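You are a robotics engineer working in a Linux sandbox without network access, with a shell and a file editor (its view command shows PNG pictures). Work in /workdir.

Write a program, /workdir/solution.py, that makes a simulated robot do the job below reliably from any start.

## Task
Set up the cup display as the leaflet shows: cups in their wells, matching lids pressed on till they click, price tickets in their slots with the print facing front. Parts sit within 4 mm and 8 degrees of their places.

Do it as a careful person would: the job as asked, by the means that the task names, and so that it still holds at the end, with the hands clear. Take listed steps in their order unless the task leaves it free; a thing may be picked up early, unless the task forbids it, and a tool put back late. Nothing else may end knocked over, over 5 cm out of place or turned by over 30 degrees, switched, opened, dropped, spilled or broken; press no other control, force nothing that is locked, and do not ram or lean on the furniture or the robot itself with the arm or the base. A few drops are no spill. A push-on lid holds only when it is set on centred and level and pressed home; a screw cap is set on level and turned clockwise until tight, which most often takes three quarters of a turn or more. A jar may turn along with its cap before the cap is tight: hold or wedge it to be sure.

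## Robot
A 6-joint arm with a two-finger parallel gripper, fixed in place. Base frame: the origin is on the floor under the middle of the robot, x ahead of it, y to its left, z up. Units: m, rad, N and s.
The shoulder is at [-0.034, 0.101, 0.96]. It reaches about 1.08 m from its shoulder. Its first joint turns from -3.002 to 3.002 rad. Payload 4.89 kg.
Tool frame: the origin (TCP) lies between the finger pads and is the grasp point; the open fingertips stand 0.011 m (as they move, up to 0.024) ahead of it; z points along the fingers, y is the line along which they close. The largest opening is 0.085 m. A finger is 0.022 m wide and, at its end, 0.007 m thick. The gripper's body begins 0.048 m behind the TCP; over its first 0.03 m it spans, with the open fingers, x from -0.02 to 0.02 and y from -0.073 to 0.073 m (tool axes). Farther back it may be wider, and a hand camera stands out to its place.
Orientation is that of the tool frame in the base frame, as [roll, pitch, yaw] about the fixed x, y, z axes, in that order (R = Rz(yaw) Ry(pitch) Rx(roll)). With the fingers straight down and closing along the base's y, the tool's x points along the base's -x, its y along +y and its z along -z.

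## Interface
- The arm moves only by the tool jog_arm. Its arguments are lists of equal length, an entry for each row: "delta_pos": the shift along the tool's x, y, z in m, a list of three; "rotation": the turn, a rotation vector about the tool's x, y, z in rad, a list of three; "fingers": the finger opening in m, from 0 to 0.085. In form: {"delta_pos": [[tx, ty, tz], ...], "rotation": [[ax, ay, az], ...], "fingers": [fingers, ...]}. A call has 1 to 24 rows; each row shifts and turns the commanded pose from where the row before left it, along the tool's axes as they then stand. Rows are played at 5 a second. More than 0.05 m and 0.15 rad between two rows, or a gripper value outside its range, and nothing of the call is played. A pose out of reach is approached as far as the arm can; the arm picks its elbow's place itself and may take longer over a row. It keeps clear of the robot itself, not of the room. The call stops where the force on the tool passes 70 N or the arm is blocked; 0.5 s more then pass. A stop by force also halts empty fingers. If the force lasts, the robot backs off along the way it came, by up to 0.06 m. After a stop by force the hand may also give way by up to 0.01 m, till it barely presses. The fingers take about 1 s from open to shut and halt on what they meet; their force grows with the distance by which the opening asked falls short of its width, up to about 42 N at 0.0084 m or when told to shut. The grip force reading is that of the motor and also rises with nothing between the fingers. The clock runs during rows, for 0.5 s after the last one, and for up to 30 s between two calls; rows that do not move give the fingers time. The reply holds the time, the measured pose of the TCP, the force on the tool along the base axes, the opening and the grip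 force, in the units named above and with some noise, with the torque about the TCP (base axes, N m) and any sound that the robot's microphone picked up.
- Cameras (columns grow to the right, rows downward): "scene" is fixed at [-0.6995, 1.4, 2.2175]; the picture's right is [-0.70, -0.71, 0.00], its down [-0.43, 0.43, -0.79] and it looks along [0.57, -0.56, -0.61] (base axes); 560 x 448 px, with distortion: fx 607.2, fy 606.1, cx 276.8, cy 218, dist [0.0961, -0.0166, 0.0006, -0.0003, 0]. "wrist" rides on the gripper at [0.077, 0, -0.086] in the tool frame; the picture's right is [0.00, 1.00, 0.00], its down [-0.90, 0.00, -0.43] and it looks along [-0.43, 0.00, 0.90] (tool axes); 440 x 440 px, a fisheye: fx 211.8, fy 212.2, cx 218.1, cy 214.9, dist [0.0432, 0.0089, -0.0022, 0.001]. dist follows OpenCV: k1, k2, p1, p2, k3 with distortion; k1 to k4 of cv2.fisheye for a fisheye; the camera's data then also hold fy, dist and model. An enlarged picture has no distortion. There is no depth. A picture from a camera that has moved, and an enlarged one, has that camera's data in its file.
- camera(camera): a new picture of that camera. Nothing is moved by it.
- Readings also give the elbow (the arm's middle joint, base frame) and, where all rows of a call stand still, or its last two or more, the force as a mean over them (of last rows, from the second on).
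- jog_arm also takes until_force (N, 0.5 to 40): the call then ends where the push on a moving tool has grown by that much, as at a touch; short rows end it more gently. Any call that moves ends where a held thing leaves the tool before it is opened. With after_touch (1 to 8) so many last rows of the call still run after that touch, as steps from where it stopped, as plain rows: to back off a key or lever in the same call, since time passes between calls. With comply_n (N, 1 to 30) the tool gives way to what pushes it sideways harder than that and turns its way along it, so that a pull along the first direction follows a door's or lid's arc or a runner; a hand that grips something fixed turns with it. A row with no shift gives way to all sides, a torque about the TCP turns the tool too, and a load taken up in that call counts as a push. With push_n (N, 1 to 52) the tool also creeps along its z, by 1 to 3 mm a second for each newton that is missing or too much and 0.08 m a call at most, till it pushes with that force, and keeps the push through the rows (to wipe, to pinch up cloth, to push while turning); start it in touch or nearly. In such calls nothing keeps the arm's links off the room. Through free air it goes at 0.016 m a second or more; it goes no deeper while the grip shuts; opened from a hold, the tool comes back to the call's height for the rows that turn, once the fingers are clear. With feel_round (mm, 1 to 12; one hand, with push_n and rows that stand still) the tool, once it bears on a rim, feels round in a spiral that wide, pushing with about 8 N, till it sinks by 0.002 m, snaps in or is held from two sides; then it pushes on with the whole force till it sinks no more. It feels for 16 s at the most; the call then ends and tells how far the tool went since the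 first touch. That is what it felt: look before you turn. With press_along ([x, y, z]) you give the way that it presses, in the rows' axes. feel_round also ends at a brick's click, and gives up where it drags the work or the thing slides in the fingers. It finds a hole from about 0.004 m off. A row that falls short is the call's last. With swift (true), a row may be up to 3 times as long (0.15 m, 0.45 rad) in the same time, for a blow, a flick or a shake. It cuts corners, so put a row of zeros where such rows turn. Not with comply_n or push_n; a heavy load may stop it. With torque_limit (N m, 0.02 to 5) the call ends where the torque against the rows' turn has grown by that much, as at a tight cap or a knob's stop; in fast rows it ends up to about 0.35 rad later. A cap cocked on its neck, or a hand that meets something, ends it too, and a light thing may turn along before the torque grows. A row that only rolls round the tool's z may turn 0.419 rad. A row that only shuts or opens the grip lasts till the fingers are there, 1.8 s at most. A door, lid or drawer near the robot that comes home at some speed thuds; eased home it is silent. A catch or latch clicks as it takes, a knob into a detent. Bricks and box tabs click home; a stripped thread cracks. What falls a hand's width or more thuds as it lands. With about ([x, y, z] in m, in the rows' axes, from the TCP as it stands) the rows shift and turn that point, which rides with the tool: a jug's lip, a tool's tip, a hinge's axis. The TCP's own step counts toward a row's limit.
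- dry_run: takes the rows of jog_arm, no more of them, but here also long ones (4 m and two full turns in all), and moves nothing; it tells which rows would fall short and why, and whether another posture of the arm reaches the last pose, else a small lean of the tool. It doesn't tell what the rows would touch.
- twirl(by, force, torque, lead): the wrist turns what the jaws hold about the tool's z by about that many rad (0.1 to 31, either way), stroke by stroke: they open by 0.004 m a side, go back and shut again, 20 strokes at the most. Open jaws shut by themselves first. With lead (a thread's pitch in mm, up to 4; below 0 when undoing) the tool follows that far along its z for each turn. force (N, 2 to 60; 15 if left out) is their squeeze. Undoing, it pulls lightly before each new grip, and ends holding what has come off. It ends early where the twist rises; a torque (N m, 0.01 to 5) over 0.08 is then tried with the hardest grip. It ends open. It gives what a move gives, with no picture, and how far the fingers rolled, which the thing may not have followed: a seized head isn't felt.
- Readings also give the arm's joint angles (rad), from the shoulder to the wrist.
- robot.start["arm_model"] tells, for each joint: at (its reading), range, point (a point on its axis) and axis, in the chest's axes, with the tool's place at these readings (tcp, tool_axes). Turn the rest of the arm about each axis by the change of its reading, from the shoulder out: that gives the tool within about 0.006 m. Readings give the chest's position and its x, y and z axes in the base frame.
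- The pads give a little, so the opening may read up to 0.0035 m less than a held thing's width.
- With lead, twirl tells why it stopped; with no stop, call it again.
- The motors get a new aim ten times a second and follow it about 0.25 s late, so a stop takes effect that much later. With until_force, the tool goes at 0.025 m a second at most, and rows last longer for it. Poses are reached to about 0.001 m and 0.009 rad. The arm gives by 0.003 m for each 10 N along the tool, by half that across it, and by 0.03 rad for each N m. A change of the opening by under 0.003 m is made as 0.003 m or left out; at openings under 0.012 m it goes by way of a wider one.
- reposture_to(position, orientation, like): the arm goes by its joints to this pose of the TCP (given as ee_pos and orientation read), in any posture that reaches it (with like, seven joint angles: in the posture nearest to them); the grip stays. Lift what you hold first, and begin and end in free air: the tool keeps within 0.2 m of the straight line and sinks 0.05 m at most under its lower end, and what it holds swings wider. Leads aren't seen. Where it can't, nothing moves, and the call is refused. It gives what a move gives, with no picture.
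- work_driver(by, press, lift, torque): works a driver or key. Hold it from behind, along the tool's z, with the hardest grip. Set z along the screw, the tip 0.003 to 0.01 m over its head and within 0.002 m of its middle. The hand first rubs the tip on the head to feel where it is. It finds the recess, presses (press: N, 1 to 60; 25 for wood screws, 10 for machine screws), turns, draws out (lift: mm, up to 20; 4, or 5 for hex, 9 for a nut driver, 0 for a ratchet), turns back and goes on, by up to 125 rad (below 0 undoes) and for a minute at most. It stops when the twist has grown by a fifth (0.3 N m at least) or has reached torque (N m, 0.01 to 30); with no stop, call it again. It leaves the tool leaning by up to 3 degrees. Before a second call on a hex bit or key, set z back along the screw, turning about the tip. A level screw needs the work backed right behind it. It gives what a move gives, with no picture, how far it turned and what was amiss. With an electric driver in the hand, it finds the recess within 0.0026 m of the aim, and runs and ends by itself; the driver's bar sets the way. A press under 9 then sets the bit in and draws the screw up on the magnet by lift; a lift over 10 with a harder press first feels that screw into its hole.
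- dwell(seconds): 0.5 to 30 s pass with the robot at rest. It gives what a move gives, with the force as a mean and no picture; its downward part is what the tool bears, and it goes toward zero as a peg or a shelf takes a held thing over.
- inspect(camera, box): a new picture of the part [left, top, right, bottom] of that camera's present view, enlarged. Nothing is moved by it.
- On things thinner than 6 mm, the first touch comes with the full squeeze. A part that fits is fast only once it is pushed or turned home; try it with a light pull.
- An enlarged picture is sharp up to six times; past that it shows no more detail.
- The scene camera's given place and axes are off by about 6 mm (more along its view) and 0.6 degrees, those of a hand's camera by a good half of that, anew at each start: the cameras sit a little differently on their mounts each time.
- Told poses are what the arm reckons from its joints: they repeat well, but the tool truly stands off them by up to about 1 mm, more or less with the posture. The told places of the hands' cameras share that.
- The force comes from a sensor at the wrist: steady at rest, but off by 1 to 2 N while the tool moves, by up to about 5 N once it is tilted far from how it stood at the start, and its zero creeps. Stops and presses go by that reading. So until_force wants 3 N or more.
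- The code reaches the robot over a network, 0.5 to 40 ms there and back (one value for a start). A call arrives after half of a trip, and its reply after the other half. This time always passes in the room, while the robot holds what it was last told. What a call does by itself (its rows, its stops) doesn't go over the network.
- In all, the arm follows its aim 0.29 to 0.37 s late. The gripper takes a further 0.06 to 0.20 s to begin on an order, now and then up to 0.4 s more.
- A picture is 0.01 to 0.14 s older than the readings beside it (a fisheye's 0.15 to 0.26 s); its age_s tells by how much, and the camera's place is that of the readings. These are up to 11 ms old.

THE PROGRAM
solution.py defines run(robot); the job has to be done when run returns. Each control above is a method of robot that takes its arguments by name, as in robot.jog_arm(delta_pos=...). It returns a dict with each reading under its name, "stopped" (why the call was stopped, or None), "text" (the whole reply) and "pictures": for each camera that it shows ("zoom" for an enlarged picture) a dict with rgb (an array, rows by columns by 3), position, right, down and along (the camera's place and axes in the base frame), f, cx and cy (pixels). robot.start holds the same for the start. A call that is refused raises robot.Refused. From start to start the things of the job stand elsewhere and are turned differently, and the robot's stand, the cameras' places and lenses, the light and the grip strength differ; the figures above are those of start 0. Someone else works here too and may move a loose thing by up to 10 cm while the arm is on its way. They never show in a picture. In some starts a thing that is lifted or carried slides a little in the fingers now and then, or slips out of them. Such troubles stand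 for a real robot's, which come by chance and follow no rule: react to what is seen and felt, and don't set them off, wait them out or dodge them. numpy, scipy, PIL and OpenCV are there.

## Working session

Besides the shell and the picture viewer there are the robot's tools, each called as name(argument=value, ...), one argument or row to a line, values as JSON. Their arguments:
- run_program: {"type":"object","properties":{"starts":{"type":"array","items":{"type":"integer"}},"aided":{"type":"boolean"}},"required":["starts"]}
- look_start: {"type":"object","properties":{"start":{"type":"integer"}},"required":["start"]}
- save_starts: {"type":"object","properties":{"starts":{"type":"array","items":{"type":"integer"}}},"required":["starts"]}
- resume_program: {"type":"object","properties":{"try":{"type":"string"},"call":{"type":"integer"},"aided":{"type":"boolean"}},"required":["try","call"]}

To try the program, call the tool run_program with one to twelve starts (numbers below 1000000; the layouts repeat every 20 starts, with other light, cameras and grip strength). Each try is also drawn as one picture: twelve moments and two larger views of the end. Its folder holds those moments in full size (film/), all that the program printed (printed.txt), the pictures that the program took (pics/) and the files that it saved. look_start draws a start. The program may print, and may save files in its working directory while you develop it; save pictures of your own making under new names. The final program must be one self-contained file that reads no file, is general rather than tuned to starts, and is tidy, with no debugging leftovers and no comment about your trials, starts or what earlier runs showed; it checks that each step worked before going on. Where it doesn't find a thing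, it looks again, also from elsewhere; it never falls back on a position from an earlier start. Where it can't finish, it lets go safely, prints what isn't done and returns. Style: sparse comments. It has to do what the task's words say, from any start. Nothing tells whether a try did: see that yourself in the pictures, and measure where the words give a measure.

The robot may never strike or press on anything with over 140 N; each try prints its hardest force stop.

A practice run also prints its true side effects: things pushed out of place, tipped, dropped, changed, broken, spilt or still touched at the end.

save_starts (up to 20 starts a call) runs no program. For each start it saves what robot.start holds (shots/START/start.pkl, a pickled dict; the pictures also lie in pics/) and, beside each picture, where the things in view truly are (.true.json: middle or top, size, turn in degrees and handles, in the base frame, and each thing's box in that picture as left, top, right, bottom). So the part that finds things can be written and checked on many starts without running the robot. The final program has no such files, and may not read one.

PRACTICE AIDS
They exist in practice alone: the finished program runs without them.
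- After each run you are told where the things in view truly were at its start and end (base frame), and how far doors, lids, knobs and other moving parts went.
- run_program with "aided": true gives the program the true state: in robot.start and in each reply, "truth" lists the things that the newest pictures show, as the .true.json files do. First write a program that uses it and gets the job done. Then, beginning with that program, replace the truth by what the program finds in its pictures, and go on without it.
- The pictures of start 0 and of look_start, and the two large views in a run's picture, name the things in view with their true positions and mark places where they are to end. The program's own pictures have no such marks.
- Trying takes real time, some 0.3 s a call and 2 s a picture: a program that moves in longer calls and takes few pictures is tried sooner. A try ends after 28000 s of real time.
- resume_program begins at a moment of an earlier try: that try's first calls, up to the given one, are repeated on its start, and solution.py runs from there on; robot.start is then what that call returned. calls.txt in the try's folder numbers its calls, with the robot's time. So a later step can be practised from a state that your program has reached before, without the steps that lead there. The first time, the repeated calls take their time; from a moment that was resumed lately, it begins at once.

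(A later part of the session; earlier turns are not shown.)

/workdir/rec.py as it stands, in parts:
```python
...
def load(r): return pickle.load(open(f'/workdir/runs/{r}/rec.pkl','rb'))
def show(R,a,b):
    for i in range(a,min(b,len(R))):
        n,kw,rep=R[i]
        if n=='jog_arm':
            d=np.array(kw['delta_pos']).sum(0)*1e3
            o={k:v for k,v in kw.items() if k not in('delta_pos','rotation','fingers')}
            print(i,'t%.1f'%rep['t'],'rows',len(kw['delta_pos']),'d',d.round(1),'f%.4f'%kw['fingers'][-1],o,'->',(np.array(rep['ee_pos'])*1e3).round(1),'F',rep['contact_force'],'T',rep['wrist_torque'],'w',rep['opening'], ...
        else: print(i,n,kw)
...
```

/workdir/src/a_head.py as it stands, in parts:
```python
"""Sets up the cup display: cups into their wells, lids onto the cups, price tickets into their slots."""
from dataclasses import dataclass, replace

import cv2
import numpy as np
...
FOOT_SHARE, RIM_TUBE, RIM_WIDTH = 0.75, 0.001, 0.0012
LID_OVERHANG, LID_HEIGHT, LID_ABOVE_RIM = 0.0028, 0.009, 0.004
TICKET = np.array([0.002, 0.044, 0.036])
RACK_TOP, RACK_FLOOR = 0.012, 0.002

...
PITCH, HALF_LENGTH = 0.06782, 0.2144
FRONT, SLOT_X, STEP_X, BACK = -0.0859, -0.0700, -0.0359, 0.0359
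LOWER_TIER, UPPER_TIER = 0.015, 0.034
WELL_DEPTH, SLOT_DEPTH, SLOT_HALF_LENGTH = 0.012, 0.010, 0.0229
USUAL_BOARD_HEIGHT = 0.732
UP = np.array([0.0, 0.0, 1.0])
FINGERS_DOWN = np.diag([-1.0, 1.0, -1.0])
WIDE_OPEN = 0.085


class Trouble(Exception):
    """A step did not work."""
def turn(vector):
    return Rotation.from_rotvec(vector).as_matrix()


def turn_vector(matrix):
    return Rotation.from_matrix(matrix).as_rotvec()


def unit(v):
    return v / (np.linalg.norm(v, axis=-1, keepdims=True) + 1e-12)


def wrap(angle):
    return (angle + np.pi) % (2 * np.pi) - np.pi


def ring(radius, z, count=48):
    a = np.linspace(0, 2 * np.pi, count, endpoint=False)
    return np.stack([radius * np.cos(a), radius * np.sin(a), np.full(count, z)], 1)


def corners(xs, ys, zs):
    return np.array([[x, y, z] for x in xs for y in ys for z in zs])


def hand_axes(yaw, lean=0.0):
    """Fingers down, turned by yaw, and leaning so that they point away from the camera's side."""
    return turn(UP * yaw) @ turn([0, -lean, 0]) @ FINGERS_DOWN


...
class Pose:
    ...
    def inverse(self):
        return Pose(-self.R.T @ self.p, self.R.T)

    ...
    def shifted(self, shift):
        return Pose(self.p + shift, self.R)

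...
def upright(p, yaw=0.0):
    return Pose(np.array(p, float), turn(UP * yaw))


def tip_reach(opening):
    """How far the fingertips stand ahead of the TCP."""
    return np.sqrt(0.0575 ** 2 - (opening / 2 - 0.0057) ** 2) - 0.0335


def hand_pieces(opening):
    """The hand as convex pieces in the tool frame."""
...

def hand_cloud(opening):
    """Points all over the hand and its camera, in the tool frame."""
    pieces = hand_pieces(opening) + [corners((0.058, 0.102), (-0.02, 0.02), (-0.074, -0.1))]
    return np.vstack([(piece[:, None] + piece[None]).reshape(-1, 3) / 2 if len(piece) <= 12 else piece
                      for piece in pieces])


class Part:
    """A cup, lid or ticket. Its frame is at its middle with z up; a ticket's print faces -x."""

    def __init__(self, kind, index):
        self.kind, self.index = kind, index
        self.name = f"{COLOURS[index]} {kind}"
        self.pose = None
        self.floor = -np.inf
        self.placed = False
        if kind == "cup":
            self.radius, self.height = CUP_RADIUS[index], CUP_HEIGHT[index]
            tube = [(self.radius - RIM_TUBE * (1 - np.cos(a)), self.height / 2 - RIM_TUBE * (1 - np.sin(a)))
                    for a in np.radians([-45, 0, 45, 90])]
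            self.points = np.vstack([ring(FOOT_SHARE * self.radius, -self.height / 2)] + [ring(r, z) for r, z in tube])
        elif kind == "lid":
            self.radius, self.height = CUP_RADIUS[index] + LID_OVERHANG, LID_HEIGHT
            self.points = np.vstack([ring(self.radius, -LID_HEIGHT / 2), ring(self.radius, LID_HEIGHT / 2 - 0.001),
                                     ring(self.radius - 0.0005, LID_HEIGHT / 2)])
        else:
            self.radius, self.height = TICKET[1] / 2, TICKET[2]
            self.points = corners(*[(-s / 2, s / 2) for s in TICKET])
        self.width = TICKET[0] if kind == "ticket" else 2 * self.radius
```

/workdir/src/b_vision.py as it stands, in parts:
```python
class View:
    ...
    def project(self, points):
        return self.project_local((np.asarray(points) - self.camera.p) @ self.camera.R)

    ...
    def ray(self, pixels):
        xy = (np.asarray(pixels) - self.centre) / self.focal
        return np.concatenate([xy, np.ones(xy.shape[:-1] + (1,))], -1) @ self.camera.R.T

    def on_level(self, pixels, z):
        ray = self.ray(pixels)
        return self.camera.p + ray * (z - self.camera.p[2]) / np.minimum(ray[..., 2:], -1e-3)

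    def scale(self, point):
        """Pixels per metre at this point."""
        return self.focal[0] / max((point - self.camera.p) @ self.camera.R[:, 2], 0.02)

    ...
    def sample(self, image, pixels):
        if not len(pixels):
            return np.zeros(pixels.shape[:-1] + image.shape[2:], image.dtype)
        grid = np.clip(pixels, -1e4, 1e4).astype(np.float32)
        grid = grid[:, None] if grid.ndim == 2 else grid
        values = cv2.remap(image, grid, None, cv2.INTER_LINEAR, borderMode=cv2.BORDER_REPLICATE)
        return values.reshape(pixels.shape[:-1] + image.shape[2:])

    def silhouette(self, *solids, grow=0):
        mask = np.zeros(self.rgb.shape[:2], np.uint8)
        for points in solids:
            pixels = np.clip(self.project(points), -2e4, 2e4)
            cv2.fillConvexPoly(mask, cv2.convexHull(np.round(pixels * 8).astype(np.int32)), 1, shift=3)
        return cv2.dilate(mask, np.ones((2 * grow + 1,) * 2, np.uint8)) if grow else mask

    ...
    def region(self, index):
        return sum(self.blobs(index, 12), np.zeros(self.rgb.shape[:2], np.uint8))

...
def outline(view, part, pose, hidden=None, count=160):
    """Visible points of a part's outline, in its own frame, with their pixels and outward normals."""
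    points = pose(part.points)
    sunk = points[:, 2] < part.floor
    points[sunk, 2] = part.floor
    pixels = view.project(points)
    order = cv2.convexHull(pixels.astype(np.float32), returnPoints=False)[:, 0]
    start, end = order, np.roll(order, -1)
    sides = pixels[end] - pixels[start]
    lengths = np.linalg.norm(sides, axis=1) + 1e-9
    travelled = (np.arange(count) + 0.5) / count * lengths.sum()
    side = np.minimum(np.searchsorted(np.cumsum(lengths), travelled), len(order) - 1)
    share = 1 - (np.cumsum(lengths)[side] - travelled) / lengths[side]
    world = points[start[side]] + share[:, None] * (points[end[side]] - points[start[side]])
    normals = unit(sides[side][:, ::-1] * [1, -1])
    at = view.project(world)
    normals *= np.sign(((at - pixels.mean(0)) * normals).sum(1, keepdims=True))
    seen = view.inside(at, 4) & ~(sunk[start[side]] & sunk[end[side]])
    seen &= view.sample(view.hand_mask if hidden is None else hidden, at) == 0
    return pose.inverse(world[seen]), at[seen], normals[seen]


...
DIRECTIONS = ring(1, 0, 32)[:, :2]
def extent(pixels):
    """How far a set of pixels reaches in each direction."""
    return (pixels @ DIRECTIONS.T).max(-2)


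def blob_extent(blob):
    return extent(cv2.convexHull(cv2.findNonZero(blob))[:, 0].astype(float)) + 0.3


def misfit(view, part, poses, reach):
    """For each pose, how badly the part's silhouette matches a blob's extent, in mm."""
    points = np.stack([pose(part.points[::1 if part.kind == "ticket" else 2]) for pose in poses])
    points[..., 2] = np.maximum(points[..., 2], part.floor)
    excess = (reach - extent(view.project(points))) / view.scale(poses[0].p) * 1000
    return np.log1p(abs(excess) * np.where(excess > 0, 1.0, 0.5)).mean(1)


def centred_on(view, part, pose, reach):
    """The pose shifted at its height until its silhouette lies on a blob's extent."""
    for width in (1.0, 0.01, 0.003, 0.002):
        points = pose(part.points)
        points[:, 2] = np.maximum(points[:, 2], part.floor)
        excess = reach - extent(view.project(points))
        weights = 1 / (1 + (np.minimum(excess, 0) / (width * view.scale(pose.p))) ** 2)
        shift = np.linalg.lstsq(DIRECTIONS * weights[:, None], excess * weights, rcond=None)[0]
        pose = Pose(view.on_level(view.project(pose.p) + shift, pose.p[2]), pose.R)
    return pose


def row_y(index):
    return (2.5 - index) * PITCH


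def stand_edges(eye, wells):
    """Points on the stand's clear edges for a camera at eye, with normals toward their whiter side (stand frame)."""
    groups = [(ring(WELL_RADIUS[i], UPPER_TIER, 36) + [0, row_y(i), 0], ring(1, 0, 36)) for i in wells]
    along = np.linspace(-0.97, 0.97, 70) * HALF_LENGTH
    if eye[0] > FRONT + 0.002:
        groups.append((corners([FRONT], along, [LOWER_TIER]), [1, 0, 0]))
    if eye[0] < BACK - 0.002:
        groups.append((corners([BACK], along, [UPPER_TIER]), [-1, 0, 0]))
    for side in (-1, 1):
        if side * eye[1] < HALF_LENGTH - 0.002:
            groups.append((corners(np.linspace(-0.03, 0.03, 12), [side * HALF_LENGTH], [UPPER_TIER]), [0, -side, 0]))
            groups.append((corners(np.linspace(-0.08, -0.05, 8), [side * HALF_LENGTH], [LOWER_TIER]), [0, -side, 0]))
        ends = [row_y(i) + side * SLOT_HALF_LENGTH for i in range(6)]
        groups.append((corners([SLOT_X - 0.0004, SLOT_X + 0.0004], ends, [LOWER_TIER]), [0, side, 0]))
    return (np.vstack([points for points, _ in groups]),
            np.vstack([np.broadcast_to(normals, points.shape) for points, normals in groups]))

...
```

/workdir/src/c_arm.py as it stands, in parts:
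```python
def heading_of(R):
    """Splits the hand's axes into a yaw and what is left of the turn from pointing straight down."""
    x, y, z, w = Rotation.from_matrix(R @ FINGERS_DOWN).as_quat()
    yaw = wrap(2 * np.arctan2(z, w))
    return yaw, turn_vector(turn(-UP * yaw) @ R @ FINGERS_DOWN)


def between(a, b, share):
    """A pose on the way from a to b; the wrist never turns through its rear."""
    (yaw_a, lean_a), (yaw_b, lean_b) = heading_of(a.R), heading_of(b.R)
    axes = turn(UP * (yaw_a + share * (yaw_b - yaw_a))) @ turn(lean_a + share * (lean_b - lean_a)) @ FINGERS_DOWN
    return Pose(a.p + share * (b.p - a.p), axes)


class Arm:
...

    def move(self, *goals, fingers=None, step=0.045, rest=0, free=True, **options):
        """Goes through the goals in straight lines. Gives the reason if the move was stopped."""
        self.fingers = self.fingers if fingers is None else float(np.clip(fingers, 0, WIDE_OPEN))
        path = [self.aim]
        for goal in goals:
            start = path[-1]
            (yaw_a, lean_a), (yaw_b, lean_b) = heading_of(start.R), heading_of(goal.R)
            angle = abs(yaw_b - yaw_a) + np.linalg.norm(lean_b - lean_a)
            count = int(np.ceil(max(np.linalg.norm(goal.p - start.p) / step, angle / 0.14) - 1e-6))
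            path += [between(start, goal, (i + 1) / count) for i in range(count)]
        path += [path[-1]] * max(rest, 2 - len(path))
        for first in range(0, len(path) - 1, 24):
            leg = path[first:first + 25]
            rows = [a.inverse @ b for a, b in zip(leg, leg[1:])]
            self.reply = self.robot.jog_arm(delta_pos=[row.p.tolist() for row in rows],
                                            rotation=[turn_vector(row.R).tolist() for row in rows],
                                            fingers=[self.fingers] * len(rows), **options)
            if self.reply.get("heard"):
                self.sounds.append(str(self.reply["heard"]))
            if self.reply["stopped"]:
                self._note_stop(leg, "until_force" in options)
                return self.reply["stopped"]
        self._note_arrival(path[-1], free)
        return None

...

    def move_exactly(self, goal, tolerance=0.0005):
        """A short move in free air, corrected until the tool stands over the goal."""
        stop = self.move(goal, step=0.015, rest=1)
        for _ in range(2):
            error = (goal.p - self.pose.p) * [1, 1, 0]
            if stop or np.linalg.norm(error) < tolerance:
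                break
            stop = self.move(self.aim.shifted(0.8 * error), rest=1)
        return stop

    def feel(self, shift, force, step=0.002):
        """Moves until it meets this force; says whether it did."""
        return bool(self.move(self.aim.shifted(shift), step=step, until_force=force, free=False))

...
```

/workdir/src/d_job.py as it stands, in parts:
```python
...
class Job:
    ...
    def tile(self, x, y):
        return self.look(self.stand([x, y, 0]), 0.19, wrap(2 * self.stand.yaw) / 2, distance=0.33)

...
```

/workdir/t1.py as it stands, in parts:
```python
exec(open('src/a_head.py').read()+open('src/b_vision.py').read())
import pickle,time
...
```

```bash
cd /workdir; mkdir -p old; cp -r src old/v1; python3 - <<'EOF'
s=open('src/a_head.py').read()
s=s.replace("from dataclasses import dataclass, replace\n","from dataclasses import dataclass, replace\nfrom functools import lru_cache\n")
s=s.replace("LID_OVERHANG, LID_HEIGHT, LID_ABOVE_RIM = 0.0028, 0.009, 0.004","LID_OVERHANG, LID_HEIGHT, LID_ABOVE_RIM = 0.0028, 0.009, 0.003")
s=s.replace("RACK_TOP, RACK_FLOOR = 0.012, 0.002","RACK_TOP, RACK_FLOOR, RACK_HALF_WIDTH = 0.012, 0.002, 0.013")
s=s.replace("WIDE_OPEN = 0.085\n","WIDE_OPEN, PAD_HALF_WIDTH = 0.085, 0.011\n")
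a=s.index("def hand_cloud"); b=s.index("class Part")
s=s[:a]+'''@lru_cache(maxsize=None)
def hand_cloud(millimetres):
    """Points all over the hand at this opening, its camera and the wrist, in the tool frame."""
    pieces = hand_pieces(millimetres / 1000) + [corners((0.058, 0.102), (-0.02, 0.02), (-0.074, -0.1))]
    points = [(piece[:, None] + piece[None]).reshape(-1, 3) / 2 if len(piece) <= 12 else piece for piece in pieces]
    points += [ring(radius, z, 12) for radius, z in ((0.04, -0.11), (0.042, -0.15), (0.045, -0.19), (0.06, -0.24))]
    return np.unique(np.vstack(points).round(4), axis=0)


'''+s[b:]
s=s.replace('''        self.pose = None
        self.floor = -np.inf
        self.placed = False
''','''        self.pose = self.home = self.last_seen = None
        self.floor = -np.inf
        self.placed = False
''')
s=s.replace('''    """A cup, lid or ticket. Its frame is at its middle with z up; a ticket's print faces -x."""''',
'''    """A cup, lid or ticket. Its frame is at its middle with z up; a ticket's print faces -x.

    What is below its floor is hidden in a slot or well. Its home is where it was found at first.
    """''')
s=s.replace('''        self.width = TICKET[0] if kind == "ticket" else 2 * self.radius
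''','''
    def shape(self, pose):
        """Its points at this pose, as far as they show."""
        return np.maximum(pose(self.points), [-np.inf, -np.inf, self.floor])

    def resting(self, point, axes):
        """Its pose when it is turned like this and set down on the point."""
        return Pose(point - UP * (self.points @ axes[2]).min(), axes)
''')
open('src/a_head.py','w').write(s)

s=open('src/b_vision.py').read()
s=s.replace('''    points = pose(part.points)
    sunk = points[:, 2] < part.floor
    points[sunk, 2] = part.floor
''','''    points = part.shape(pose)
    sunk = points[:, 2] <= part.floor
''')
a=s.index("def misfit"); b=s.index("def row_y")
s=s[:a]+'''def misfit(view, part, poses, reach):
    """For each pose, how badly the part's silhouette matches a blob's extent."""
    points = np.stack([part.shape(pose)[::1 if part.kind == "ticket" else 2] for pose in poses])
    excess = (reach - extent(view.project(points))) / view.scale(poses[0].p) * 1000
    return np.log1p(abs(excess) * np.where(excess > 0, 1.0, 0.5)).mean(1)


def centred_on(view, part, pose, reach):
    """The pose shifted at its height until its silhouette lies on a blob's extent."""
    for width in (1.0, 0.01, 0.003, 0.002):
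        excess = reach - extent(view.project(part.shape(pose)))
        weights = 1 / (1 + (np.minimum(excess, 0) / (width * view.scale(pose.p))) ** 2)
        shift = np.linalg.lstsq(DIRECTIONS * weights[:, None], excess * weights, rcond=None)[0]
        pose = Pose(view.on_level(view.project(pose.p) + shift, pose.p[2]), pose.R)
    return pose


def blob_middle(blob):
    return np.array(cv2.minEnclosingCircle(cv2.findNonZero(blob))[0])


def triangulate(views, pixels):
    """The point nearest to the rays through these pixels, and by how much they miss it."""
    rays = [unit(view.ray(pixel)) for view, pixel in zip(views, pixels)]
    across = np.vstack([np.eye(3) - np.outer(ray, ray) for ray in rays])
    eyes = np.concatenate([a @ view.camera.p for a, view in zip(np.split(across, len(views)), views)])
    point = np.linalg.lstsq(across, eyes, rcond=None)[0]
    return point, np.linalg.norm(across @ point - eyes)


def likely_poses(part, views, blobs, middle, count=6):
    """Distinct poses near the middle in which the part would cast these blobs, whichever way it lies."""
    turns = Rotation.random(4000 if part.kind == "ticket" else 1200, random_state=0).as_matrix()
    local = part.points[::1 if part.kind == "ticket" else 3]
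    reaches = [blob_extent(blob) for blob in blobs]
    slopes = [DIRECTIONS @ (view.project(middle + 1e-3 * np.eye(3)) - view.project(middle)).T * 1e3 for view in views]
    slope = np.vstack([s / view.scale(middle) for s, view in zip(slopes, views)])
    places = np.tile(middle, (len(turns), 1))
    for width in (1.0, 0.004, 0.002, 0.002):
        points = np.maximum(local @ turns.transpose(0, 2, 1) + places[:, None], [-np.inf, -np.inf, part.floor])
        excess = np.hstack([(reach - extent(view.project(points))) / view.scale(middle)
                            for view, reach in zip(views, reaches)])
        weighted = slope.T * (1 / (1 + (np.minimum(excess, 0) / width) ** 2))[:, None]
        places = places + np.linalg.solve(weighted @ slope, weighted @ excess[..., None])[..., 0]
    costs = np.log1p(abs(excess) * np.where(excess > 0, 1000, 500)).mean(1)
    poses = []
    for i in np.argsort(costs)[:150]:
        likeness = [abs(np.diag(pose.R.T @ turns[i])).min() if part.kind == "ticket" else pose.R[:, 2] @ turns[i][:, 2]
                    for pose in poses]
        if len(poses) < count and max(likeness, default=0) < 0.97:
            poses.append(Pose(places[i], turns[i]))
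    return poses


def coloured(view, part, pose):
    """Whether the picture has the part's colour where the part would be."""
    shape = (view.silhouette(part.shape(pose)) & ~view.hand_mask) > 0
    return shape.sum() > 30 and view.region(part.index)[shape].mean() > 0.3


def read_print(part, pose, views):
    """Of a ticket's four like poses the one that fits its print, whose label is on its upper half."""
    poses = [pose @ Pose(np.zeros(3), np.diag(signs)) for signs in ((1, 1, 1), (1, -1, -1), (-1, -1, 1), (-1, 1, -1))]
    label = corners([-TICKET[0] / 2], np.linspace(-0.016, 0.016, 15), np.linspace(0.002, 0.007, 4))

    def score(pose):
        shares = [(view.sample((view.labels != part.index).astype(np.uint8), view.project(pose(label))) > 0).mean()
                  for view in views if unit(pose.inverse(view.camera.p))[0] < -0.2]
        return (min(shares) if shares else 0.65) + 0.02 * pose.R[2, 2]

    return max(poses, key=score)


def ticket_shift(view, pose):
    """How far a ticket that is seen edge-on in the fingers stands along its length from this pose."""
    eye = pose.inverse(view.camera.p)
    end = np.sign(eye[1]) * TICKET[1] / 2
    heights = np.arange(0.002, -0.045, -0.0002)
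    strips = view.sample(view.rgb, view.project(pose(corners((-0.003, -0.0004, 0, 0.0004, 0.003), [end], heights))))
    tint = np.log(gaussian_filter1d(strips.reshape(5, -1, 3), 1.5, axis=1) + 15)
    tint -= tint.mean(2, keepdims=True)
    tint = tint[1:4].mean(0) - np.median(tint[[0, 4]], axis=(0, 1))
    own = np.median(tint[:40], axis=0)
    beyond = np.flatnonzero(tint @ own < 0.45 * own @ own)
    if np.linalg.norm(own) < 0.08 or not len(beyond) or beyond[0] < 20:
        return None
    return eye[1] + (end - eye[1]) * (eye[2] + TICKET[2] / 2) / (eye[2] - heights[beyond[0]]) - end


'''+s[b:]
open('src/b_vision.py','w').write(s)

s=open('src/c_arm.py').read()
s=s.replace("def move(self, *goals, fingers=None, step=0.045, rest=0, free=True, **options):","def move(self, *goals, fingers=None, step=0.045, rest=0, free=True, **options):")
s=s.replace('''            path += [between(start, goal, (i + 1) / count) for i in range(count)]
        path +=''','''            path += [start] * (count > 0 and len(path) > 1) + [between(start, goal, (i + 1) / count) for i in range(count)]
        path +=''')
a=s.index("    def move_exactly"); b=s.index("    def feel")
s=s[:a]+'''    def centre_over(self, goal, tolerance=0.0005):
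        """Corrects the tool's place in free air until it stands over the goal."""
        for _ in range(2):
            error = (goal.p - self.pose.p) * [1, 1, 0]
            if np.linalg.norm(error) < tolerance or self.move(self.aim.shifted(0.8 * error), rest=1):
                break

'''+s[b:]
s=s.rstrip()+'''

    def rise(self, height):
        self.move(self.aim.shifted(UP * height), step=0.012, rest=2)


'''
open('src/c_arm.py','w').write(s)
EOF
cat > src/d_table.py <<'EOF'
@dataclass
class Block:
    """An obstacle: a rounded oblong standing on the board. A loose one may have been moved since it was seen."""
    pose: Pose
    half: tuple
    radius: float
    top: float
    loose: bool = False

    def distance(self, points):
        local = abs(self.pose.inverse(points)[..., :2]) - self.half
        return np.linalg.norm(np.maximum(local, 0), axis=-1) + np.minimum(local.max(-1), 0) - self.radius


@dataclass
class Grasp:
    hand: Pose
    in_hand: Pose
    width: float
    by_edges: bool
    cost: float
    goal: Pose = None
    final: bool = False

    @property
    def thin(self):
        return self.width == TICKET[0]

    @property
    def wide(self):
        """The opening on the way down to the part."""
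        return self.width + (0.010 if self.by_edges else 0.012 if self.thin else 0.014)

    @property
    def slack(self):
        """The opening that lets the part go."""
        return self.width + (0.0045 if self.thin else 0.008 if self.by_edges else 0.012)

    @property
    def tight(self):
        """The opening asked while holding; a ticket's edges get only a light squeeze."""
        return max(self.width - (0.0035 if self.by_edges else 0.008), 0)


class Table:
    """What is known of the things on the table, and where the hand has room among them."""

    def __init__(self, arm):
        self.arm = arm
        self.stand = None
        self.cups, self.lids, self.tickets = ([Part(kind, i) for i in range(6)] for kind in ("cup", "lid", "ticket"))
        self.parts = self.cups + self.lids + self.tickets
        self.clutter = []

    @property
    def board(self):
        return USUAL_BOARD_HEIGHT if self.stand is None else self.stand.p[2]

    @property
    def facing(self):
        """The heading that looks square at the stand from the robot's side."""
        return wrap(2 * self.stand.yaw) / 2

    @property
    def empty_wells(self):
        return [cup.index for cup in self.cups if not cup.placed]

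    def place_of(self, part):
        if part.kind == "ticket":
            return self.stand @ upright([SLOT_X, row_y(part.index), LOWER_TIER - SLOT_DEPTH + part.height / 2])
        cup = self.cups[part.index]
        well = self.stand @ upright([0, row_y(part.index), UPPER_TIER - WELL_DEPTH + cup.height / 2])
        if part.kind == "cup":
            return well
        rim = (cup.pose or well)(UP * cup.height / 2)
        return Pose(np.r_[rim[:2], well.p[2] + cup.height / 2 + LID_ABOVE_RIM - LID_HEIGHT / 2], self.stand.R)

    def fixtures(self):
        """The stand's two tiers, then the rack."""
        tiers = [Block(self.stand @ upright([(a + b) / 2, 0, 0]), ((b - a) / 2, HALF_LENGTH), 0, self.board + top)
                 for a, b, top in ((FRONT, STEP_X, LOWER_TIER), (STEP_X, BACK, UPPER_TIER))]
        return tiers + [Block(upright(ticket.home.p, ticket.home.yaw), (RACK_HALF_WIDTH, 0.042), 0, self.board + RACK_TOP)
                        for ticket in self.tickets if ticket.home]

    def level_at(self, point):
        return max([self.board] + [block.top for block in self.fixtures() if block.distance(point) < -0.003])

    def blocks(self, skip=None):
        if self.stand is None:
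            return []
        leaflet = Block(upright(self.stand.p, self.facing) @ upright([0.3, 0, 0]), (0.15, 0.19), 0, self.board + 0.28)
        blocks = self.fixtures() + [leaflet] + self.clutter
        for part in self.parts:
            if part.pose is None or part is skip:
                continue
            points = part.pose(part.points)
            if part.kind != "ticket" and abs(part.pose.R[2, 2]) > 0.98:
                blocks.append(Block(upright(part.pose.p), (0, 0), part.radius, points[:, 2].max(), not part.placed))
            else:
                centre, size, angle = cv2.minAreaRect(points[:, :2].astype(np.float32))
                blocks.append(Block(upright([*centre, 0], np.radians(angle)), np.array(size) / 2, 0, points[:, 2].max()))
        return blocks

    def room(self, hand, opening, blocks):
        """The least sideways room round the hand as it comes down to this pose; -1 where it cannot get there."""
        cloud = hand_cloud(round(opening * 1000))
        points = hand(cloud)
        if (points[:, 2] < self.board + np.where(cloud[:, 2] < -0.04, 0.008, -0.002)).any():
            return -1
        if not (self.arm.reaches(hand) and self.arm.reaches(hand.shifted(UP * 0.06))):
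            return -1
        lowest = points[:, 2].min()
        return min([0.05] + [block.distance(points[points[:, 2] < block.top + 0.003]).min() for block in blocks
                             if block.top + 0.003 > lowest and block.distance(hand.p) < 0.3])

    def safe_height(self, start, goal, cloud, skip):
        """How high the TCP has to be for these points of the tool to pass over everything on the way."""
        count = 2 + int(np.linalg.norm(goal.p - start.p) / 0.02 + abs(heading_of(goal.R)[0] - heading_of(start.R)[0]) / 0.2
                        + np.linalg.norm(turn_vector(start.R.T @ goal.R)) / 0.2)
        way = [between(start, goal, share) for share in np.linspace(0, 1, count)]
        points = np.vstack([pose(cloud) - UP * pose.p[2] for pose in way])
        heights = [self.board - points[:, 2].min()]
        for block in self.blocks(skip):
            near = block.distance(points) < (0.11 if block.loose else 0.02)
            heights.append(block.top - points[near, 2].min(initial=np.inf))
        return max(heights) + 0.013

    def holds(self, part, pose):
        """Where a part can be held: its frame, the closing line, width, point between the pads, depth and cost."""
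        if part.kind != "ticket":
            axis = pose.R[:, 2]
            spots = [(part.height / 2, 0.017, 0), (part.height / 2, 0.011, 1)] if part.kind == "cup" else [(0, 0.0025, 0)]
            for across in ring(1, 0, 36) @ self.stand.R.T:
                if abs(across @ axis) < 0.1:
                    across = unit(across - (across @ axis) * axis)
                    frame = Pose(pose.p, np.stack([across, np.cross(axis, across), axis], 1))
                    yield from ((frame, across, 2 * part.radius, pose(UP * z), depth, cost) for z, depth, cost in spots)
            return
        for sign in (1, -1):
            if pose.R[2, 2] > 0.8:
                for depth, cost in ((0.012, 0), (0.008, 0.4)):
                    yield pose, sign * pose.R[:, 0], TICKET[0], pose(UP * part.height / 2), depth, cost
            for line, along in ((1, 2), (2, 1)):
                for offset in (-0.01, 0, 0.01) if abs(pose.R[2, line]) < 0.4 else ():
                    yield pose, sign * pose.R[:, line], TICKET[line], pose.p + offset * pose.R[:, along], 0.008, 4 + 20 * abs(offset)

    def grasps(self, part, pose):
        bottom = max(pose(part.points)[:, 2].min(), part.floor)
        for frame, across, width, point, depth, cost in self.holds(part, pose):
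            by_edges = part.kind == "ticket" and width > TICKET[0]
            down = unit(across * across[2] - UP)
            for lean in LEANS:
                x, z = np.array([[np.cos(lean), np.sin(lean)], [-np.sin(lean), np.cos(lean)]]) @ [np.cross(across, down), down]
                spare = point[2] - bottom - (0 if by_edges else 0.002) - PAD_HALF_WIDTH * abs(x[2]) - width / 2 * abs(across[2])
                if by_edges and spare < 0:
                    corner = point - UP * (point[2] - bottom - width / 2 * abs(across[2]))
                    tip = corner + x * PAD_HALF_WIDTH * np.sign(x[2]) * (abs(lean) > 0.05)
                elif spare > -0.002:
                    tip = point + z * min(depth, spare / -z[2])
                else:
                    continue
                hand = Pose(tip - z * tip_reach(width), np.stack([x, across, z], 1))
                yield Grasp(hand, hand.inverse @ frame, width, by_edges, cost)

    def best_grasp(self, part, goals, heading, least_room):
        """The grasp and goal with room round the hand at both ends that need the least turning and leaning."""
        def effort(hand, wanted):
            yaw, lean = np.arctan2(-hand.R[0, 1], hand.R[1, 1]), np.arccos(np.clip(-hand.R[2, 2], -1, 1))
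            return 0.3 * abs(wrap(yaw - wanted)) + 0.3 * (abs(yaw) > 1.8) + 2 * lean * (1 + lean)

        def strain(hand, opening, blocks, least):
            room = self.room(hand, opening, blocks)
            return 150 * max(0.01 - room, 0) + 1000 * max(0.002 - room, 0) if room > least else np.inf

        blocks = self.blocks(part)
        bottom = part.pose(part.points)[:, 2].min()
        beside = [block for block in blocks if block.top > bottom + 0.002]
        usual = self.facing - np.pi / 2
        grasps = [replace(grasp, cost=grasp.cost + effort(grasp.hand, usual if heading is None else heading))
                  for grasp in self.grasps(part, part.pose)]
        best, best_cost = None, np.inf
        for grasp in sorted(grasps, key=lambda grasp: grasp.cost):
            if grasp.cost >= best_cost:
                break
            cost = grasp.cost + strain(grasp.hand, grasp.wide, beside, least_room)
            for goal in goals:
                hand = goal @ grasp.in_hand.inverse
                total = cost + effort(hand, usual)
                if total < best_cost:
                    total += strain(hand, grasp.slack, blocks, -0.001)
                    if total < best_cost:
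                        best, best_cost = replace(grasp, goal=goal), total
        return best

    def free_spots(self, part):
        """Places on the board that cups or lids have left, the roomiest and nearest first."""
        blocks = self.blocks(part)
        spots = [np.r_[other.home.p[:2], self.board] for other in self.cups + self.lids if other.home]
        rooms = [min(block.distance(spot) for block in blocks) for spot in spots]
        scores = [min(room, 0.07) - 0.1 * np.linalg.norm(spot[:2]) for room, spot in zip(rooms, spots)]
        return [spots[i] for i in np.argsort(scores)[::-1] if rooms[i] > part.radius + 0.008][:3]

    def stages(self, part):
        """Where a part may be brought next, best first: its place, or a free spot to lie more handily."""
        place = self.place_of(part)
        if part.kind != "ticket":
            yield True, [place, place @ upright(np.zeros(3), np.pi)]
        elif part.pose.R[2, 0] < 0.5:
            yield True, [place]
        blocks = self.blocks(part)
        print_up, toppling, print_down = (turn([0, angle, 0]) for angle in (np.pi / 2, 0.2, -np.pi / 2))
        ways = {"cup": [[np.eye(3)], [turn([0, 1.46, 0])]], "lid": [[np.eye(3)]],
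                "ticket": [[print_up], [toppling, toppling @ turn([np.pi, 0, 0])], [print_down]]}[part.kind]
        for attitudes in ways:
            goals = [part.resting(spot, turn(UP * yaw) @ axes) for spot in self.free_spots(part)
                     for yaw in np.arange(8) * np.pi / 4 for axes in attitudes]
            yield False, [goal for goal in goals if abs(goal.R[2, 2]) > 0.5 or self.can_raise(goal, blocks)]

    def can_raise(self, pose, blocks):
        """Whether a hand that leans far over has room to take a lying part from the side of its top."""
        axes = hand_axes(np.arctan2(pose.R[1, 2], pose.R[0, 2]), -1.0)
        return self.room(Pose(pose.p - axes[:, 2] * 0.035, axes), 0.06, blocks) > 0.015

    def plan(self, part, heading, least_room):
        for final, goals in self.stages(part):
            grasp = self.best_grasp(part, goals, heading, least_room) if goals else None
            if grasp:
                return replace(grasp, final=final)
        raise Trouble("the hand has no room to take it")


EOF
python3 - <<'EOF'
s=open('/workdir/src/a_head.py').read()
s=s.replace("WIDE_OPEN, PAD_HALF_WIDTH = 0.085, 0.011\n","WIDE_OPEN, PAD_HALF_WIDTH = 0.085, 0.011\nLEANS = (0, 0.1, 0.2, 0.3, 0.45, 0.6, 0.75, -0.1, -0.2, -0.3, -0.45, -0.6, -0.75, -0.9, -1.0, -1.1)\n")
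open('/workdir/src/a_head.py','w').write(s)
EOF
python3 - <<'EOF'
import pickle
s=pickle.load(open('/workdir/shots/1/start.pkl','rb')); print(s['arm_model']['range'], s['arm_model']['at'])
EOF
```

```text
[[-2.96706, 2.96706], [-1.65806, 1.95477], [0.0, 0.0], [0.03491, 2.86234], [-1.15192, 4.76475], [-2.96706, 2.96706], [-3.05433, 3.05433]] [-0.59463, 0.21084, 0.0, 1.57307, 1.78442, 1.57132, -0.59411]
```

```bash
cd /workdir && ls -la . src old/v1 && cat build.sh exp.sh && wc -l src/*.py && cat src/a_head.py
```

```text
.:
total 172
drwxr-xr-x  9 agent agent  4096 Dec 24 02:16 .
drwxr-xr-x 22 root  root   4096 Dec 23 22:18 ..
-rw-r--r--  1 agent agent   663 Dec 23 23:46 an1.py
-rw-r--r--  1 agent agent  3412 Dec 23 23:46 an2.py
-rw-r--r--  1 agent agent  1075 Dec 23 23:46 an3.py
-rw-r--r--  1 agent agent  1092 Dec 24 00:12 an4.py
-rwxr-xr-x  1 agent agent   155 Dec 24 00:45 build.sh
-rw-r--r--  1 agent agent  1534 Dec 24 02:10 dev.py
-rw-r--r--  1 agent agent   894 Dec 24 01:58 e1.py
-rwxr-xr-x  1 agent agent   103 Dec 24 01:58 exp.sh
-rw-r--r--  1 agent agent  1286 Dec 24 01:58 exp_base.py
-rw-r--r--  1 agent agent  2426 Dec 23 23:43 lib0.py
-rw-r--r--  1 agent agent  1559 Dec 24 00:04 lib1.py
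-rw-r--r--  1 agent agent   591 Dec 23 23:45 mont.py
drwxr-xr-x  3 agent agent  4096 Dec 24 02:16 old
drwxr-xr-x  2 agent agent  4096 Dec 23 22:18 pics
-rw-r--r--  1 agent agent   950 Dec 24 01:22 pv.py
-rw-r--r--  1 agent agent   794 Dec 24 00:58 rec.py
drwxr-xr-x 24 agent agent  4096 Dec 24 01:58 runs
drwxr-xr-x 22 agent agent  4096 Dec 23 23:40 shots
-rw-r--r--  1 agent agent 54970 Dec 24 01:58 solution.py
drwxr-xr-x  2 agent agent  4096 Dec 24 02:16 src
drwxr-xr-x  3 agent agent  4096 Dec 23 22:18 start0
-rw-r--r--  1 agent agent  2113 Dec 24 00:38 t1.py
-rw-r--r--  1 agent agent  1570 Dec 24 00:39 t2.py
-rw-r--r--  1 agent agent  1051 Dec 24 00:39 t3.py
-rw-r--r--  1 agent agent   513 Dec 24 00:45 t4.py
-rw-r--r--  1 agent agent   879 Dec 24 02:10 t5.py
-rw-r--r--  1 agent agent  3279 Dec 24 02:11 t6.py
drwxr-xr-x  2 agent agent  4096 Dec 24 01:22 tmp

old/v1:
total 72
drwxr-xr-x 2 agent agent  4096 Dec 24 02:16 .
drwxr-xr-x 3 agent agent  4096 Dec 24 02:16 ..
-rw-r--r-- 1 agent agent  5758 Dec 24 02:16 a_head.py
-rw-r--r-- 1 agent agent 17459 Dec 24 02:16 b_vision.py
-rw-r--r-- 1 agent agent  6032 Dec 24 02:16 c_arm.py
-rw-r--r-- 1 agent agent 23541 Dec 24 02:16 d_job.py
-rw-r--r-- 1 agent agent  2718 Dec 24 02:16 z_debug.py

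src:
total 88
drwxr-xr-x 2 agent agent  4096 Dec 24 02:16 .
drwxr-xr-x 9 agent agent  4096 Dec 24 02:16 ..
-rw-r--r-- 1 agent agent  6557 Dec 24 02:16 a_head.py
-rw-r--r-- 1 agent agent 21201 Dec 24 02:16 b_vision.py
-rw-r--r-- 1 agent agent  6072 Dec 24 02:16 c_arm.py
-rw-r--r-- 1 agent agent 23541 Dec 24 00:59 d_job.py
-rw-r--r-- 1 agent agent 11651 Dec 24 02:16 d_table.py
-rw-r--r-- 1 agent agent  2718 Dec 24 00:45 z_debug.py
#!/bin/bash
cd /workdir
if [ "$1" = final ]; then cat src/[a-y]_*.py > solution.py; else cat src/[a-z]_*.py > solution.py; fi
python3 -c "import solution"
#!/bin/bash
cd /workdir; cat src/[a-y]_*.py exp_base.py $1 > solution.py; python3 -c "import solution"
  170 src/a_head.py
  401 src/b_vision.py
  125 src/c_arm.py
  445 src/d_job.py
  231 src/d_table.py
   44 src/z_debug.py
 1416 total
"""Sets up the cup display: cups into their wells, lids onto the cups, price tickets into their slots."""
from dataclasses import dataclass, replace
from functools import lru_cache

import cv2
import numpy as np
from scipy.ndimage import gaussian_filter1d
from scipy.optimize import least_squares
from scipy.spatial.transform import Rotation

# The leaflet's order, from left to right as seen from the front.
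COLOURS = ("yellow", "red", "green", "orange", "blue", "purple")
HUES = (48, 2, 122, 22, 219, 269)
LEAST_SATURATION = (0.60, 0.45, 0.28, 0.50, 0.30, 0.26)

CUP_HEIGHT = (0.0345, 0.0390, 0.0442, 0.0505, 0.0550, 0.0600)
CUP_RADIUS = (0.0185, 0.0200, 0.0220, 0.0240, 0.0255, 0.0270)
FOOT_SHARE, RIM_TUBE, RIM_WIDTH = 0.75, 0.001, 0.0012
LID_OVERHANG, LID_HEIGHT, LID_ABOVE_RIM = 0.0028, 0.009, 0.003
TICKET = np.array([0.002, 0.044, 0.036])
RACK_TOP, RACK_FLOOR, RACK_HALF_WIDTH = 0.012, 0.002, 0.013

# Stand frame: origin on the board under the middle of the wells, x to the back, y to the left.
WELL_RADIUS = (0.0163, 0.0175, 0.0190, 0.0204, 0.0215, 0.0225)
PITCH, HALF_LENGTH = 0.06782, 0.2144
FRONT, SLOT_X, STEP_X, BACK = -0.0859, -0.0700, -0.0359, 0.0359
LOWER_TIER, UPPER_TIER = 0.015, 0.034
WELL_DEPTH, SLOT_DEPTH, SLOT_HALF_LENGTH = 0.012, 0.010, 0.0229
USUAL_BOARD_HEIGHT = 0.732

UP = np.array([0.0, 0.0, 1.0])
FINGERS_DOWN = np.diag([-1.0, 1.0, -1.0])
WIDE_OPEN, PAD_HALF_WIDTH = 0.085, 0.011
LEANS = (0, 0.1, 0.2, 0.3, 0.45, 0.6, 0.75, -0.1, -0.2, -0.3, -0.45, -0.6, -0.75, -0.9, -1.0, -1.1)


class Trouble(Exception):
    """A step did not work."""


def turn(vector):
    return Rotation.from_rotvec(vector).as_matrix()


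def turn_vector(matrix):
    return Rotation.from_matrix(matrix).as_rotvec()


def unit(v):
    return v / (np.linalg.norm(v, axis=-1, keepdims=True) + 1e-12)


def wrap(angle):
    return (angle + np.pi) % (2 * np.pi) - np.pi


def ring(radius, z, count=48):
    a = np.linspace(0, 2 * np.pi, count, endpoint=False)
    return np.stack([radius * np.cos(a), radius * np.sin(a), np.full(count, z)], 1)


def corners(xs, ys, zs):
    return np.array([[x, y, z] for x in xs for y in ys for z in zs])


def hand_axes(yaw, lean=0.0):
    """Fingers down, turned by yaw, and leaning so that they point away from the camera's side."""
    return turn(UP * yaw) @ turn([0, -lean, 0]) @ FINGERS_DOWN


@dataclass(frozen=True)
class Pose:
    p: np.ndarray
    R: np.ndarray

    def __call__(self, points):
        return np.asarray(points) @ self.R.T + self.p

    def __matmul__(self, other):
        return Pose(self(other.p), self.R @ other.R)

    @property
    def inverse(self):
        return Pose(-self.R.T @ self.p, self.R.T)

    @property
    def yaw(self):
        return np.arctan2(self.R[1, 0], self.R[0, 0])

    @property
    def tilt(self):
        return np.arccos(np.clip(self.R[2, 2], -1, 1))

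    def shifted(self, shift):
        return Pose(self.p + shift, self.R)

    def nudged(self, twist):
        return Pose(self.p + twist[:3], turn(twist[3:]) @ self.R)

    def twist_to(self, other):
        return np.r_[other.p - self.p, turn_vector(other.R @ self.R.T)]


def upright(p, yaw=0.0):
    return Pose(np.array(p, float), turn(UP * yaw))


def tip_reach(opening):
    """How far the fingertips stand ahead of the TCP."""
    return np.sqrt(0.0575 ** 2 - (opening / 2 - 0.0057) ** 2) - 0.0335


def hand_pieces(opening):
    """The hand as convex pieces in the tool frame."""
    tip, y = tip_reach(opening), opening / 2
    swing = 0.8 * (1 - np.clip(opening / WIDE_OPEN, 0, 1)) - 0.12
    knuckle_y, knuckle_z = 0.0376 + 0.0317 * np.cos(swing), -0.0835 + 0.0317 * np.sin(swing)
    profiles = [
        (0.0110, [(y, tip), (y + 0.007, tip), (y + 0.013, tip - 0.005), (y + 0.013, tip - 0.038), (y, tip - 0.038)]),
        (0.0135, [(y + 0.003, tip - 0.038), (y + 0.013, tip - 0.036), (y + 0.031, tip - 0.047),
                  (knuckle_y, knuckle_z), (knuckle_y - 0.014, knuckle_z - 0.006), (y + 0.003, tip - 0.05)]),
        (0.0195, [(y + 0.002, tip - 0.042), (y + 0.012, tip - 0.040), (0.019, -0.078), (0.007, -0.078)])]
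    pieces = [np.array([[x, side * py, pz] for x in (-half, half) for py, pz in profile])
              for half, profile in profiles for side in (-1, 1)]
    return pieces + [np.vstack([corners((-0.014, 0.014), (-0.03, 0.03), (-0.048,)), ring(0.038, -0.08, 12)])]


@lru_cache(maxsize=None)
def hand_cloud(millimetres):
    """Points all over the hand at this opening, its camera and the wrist, in the tool frame."""
    pieces = hand_pieces(millimetres / 1000) + [corners((0.058, 0.102), (-0.02, 0.02), (-0.074, -0.1))]
    points = [(piece[:, None] + piece[None]).reshape(-1, 3) / 2 if len(piece) <= 12 else piece for piece in pieces]
    points += [ring(radius, z, 12) for radius, z in ((0.04, -0.11), (0.042, -0.15), (0.045, -0.19), (0.06, -0.24))]
    return np.unique(np.vstack(points).round(4), axis=0)


class Part:
    """A cup, lid or ticket. Its frame is at its middle with z up; a ticket's print faces -x.

    What is below its floor is hidden in a slot or well. Its home is where it was found at first.
    """

    def __init__(self, kind, index):
        self.kind, self.index = kind, index
        self.name = f"{COLOURS[index]} {kind}"
        self.pose = self.home = self.last_seen = None
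        self.floor = -np.inf
        self.placed = False
        if kind == "cup":
            self.radius, self.height = CUP_RADIUS[index], CUP_HEIGHT[index]
            tube = [(self.radius - RIM_TUBE * (1 - np.cos(a)), self.height / 2 - RIM_TUBE * (1 - np.sin(a)))
                    for a in np.radians([-45, 0, 45, 90])]
            self.points = np.vstack([ring(FOOT_SHARE * self.radius, -self.height / 2)] + [ring(r, z) for r, z in tube])
        elif kind == "lid":
            self.radius, self.height = CUP_RADIUS[index] + LID_OVERHANG, LID_HEIGHT
            self.points = np.vstack([ring(self.radius, -LID_HEIGHT / 2), ring(self.radius, LID_HEIGHT / 2 - 0.001),
                                     ring(self.radius - 0.0005, LID_HEIGHT / 2)])
        else:
            self.radius, self.height = TICKET[1] / 2, TICKET[2]
            self.points = corners(*[(-s / 2, s / 2) for s in TICKET])

    def shape(self, pose):
        """Its points at this pose, as far as they show."""
        return np.maximum(pose(self.points), [-np.inf, -np.inf, self.floor])

    def resting(self, point, axes):
        """Its pose when it is turned like this and set down on the point."""
        return Pose(point - UP * (self.points @ axes[2]).min(), axes)
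```

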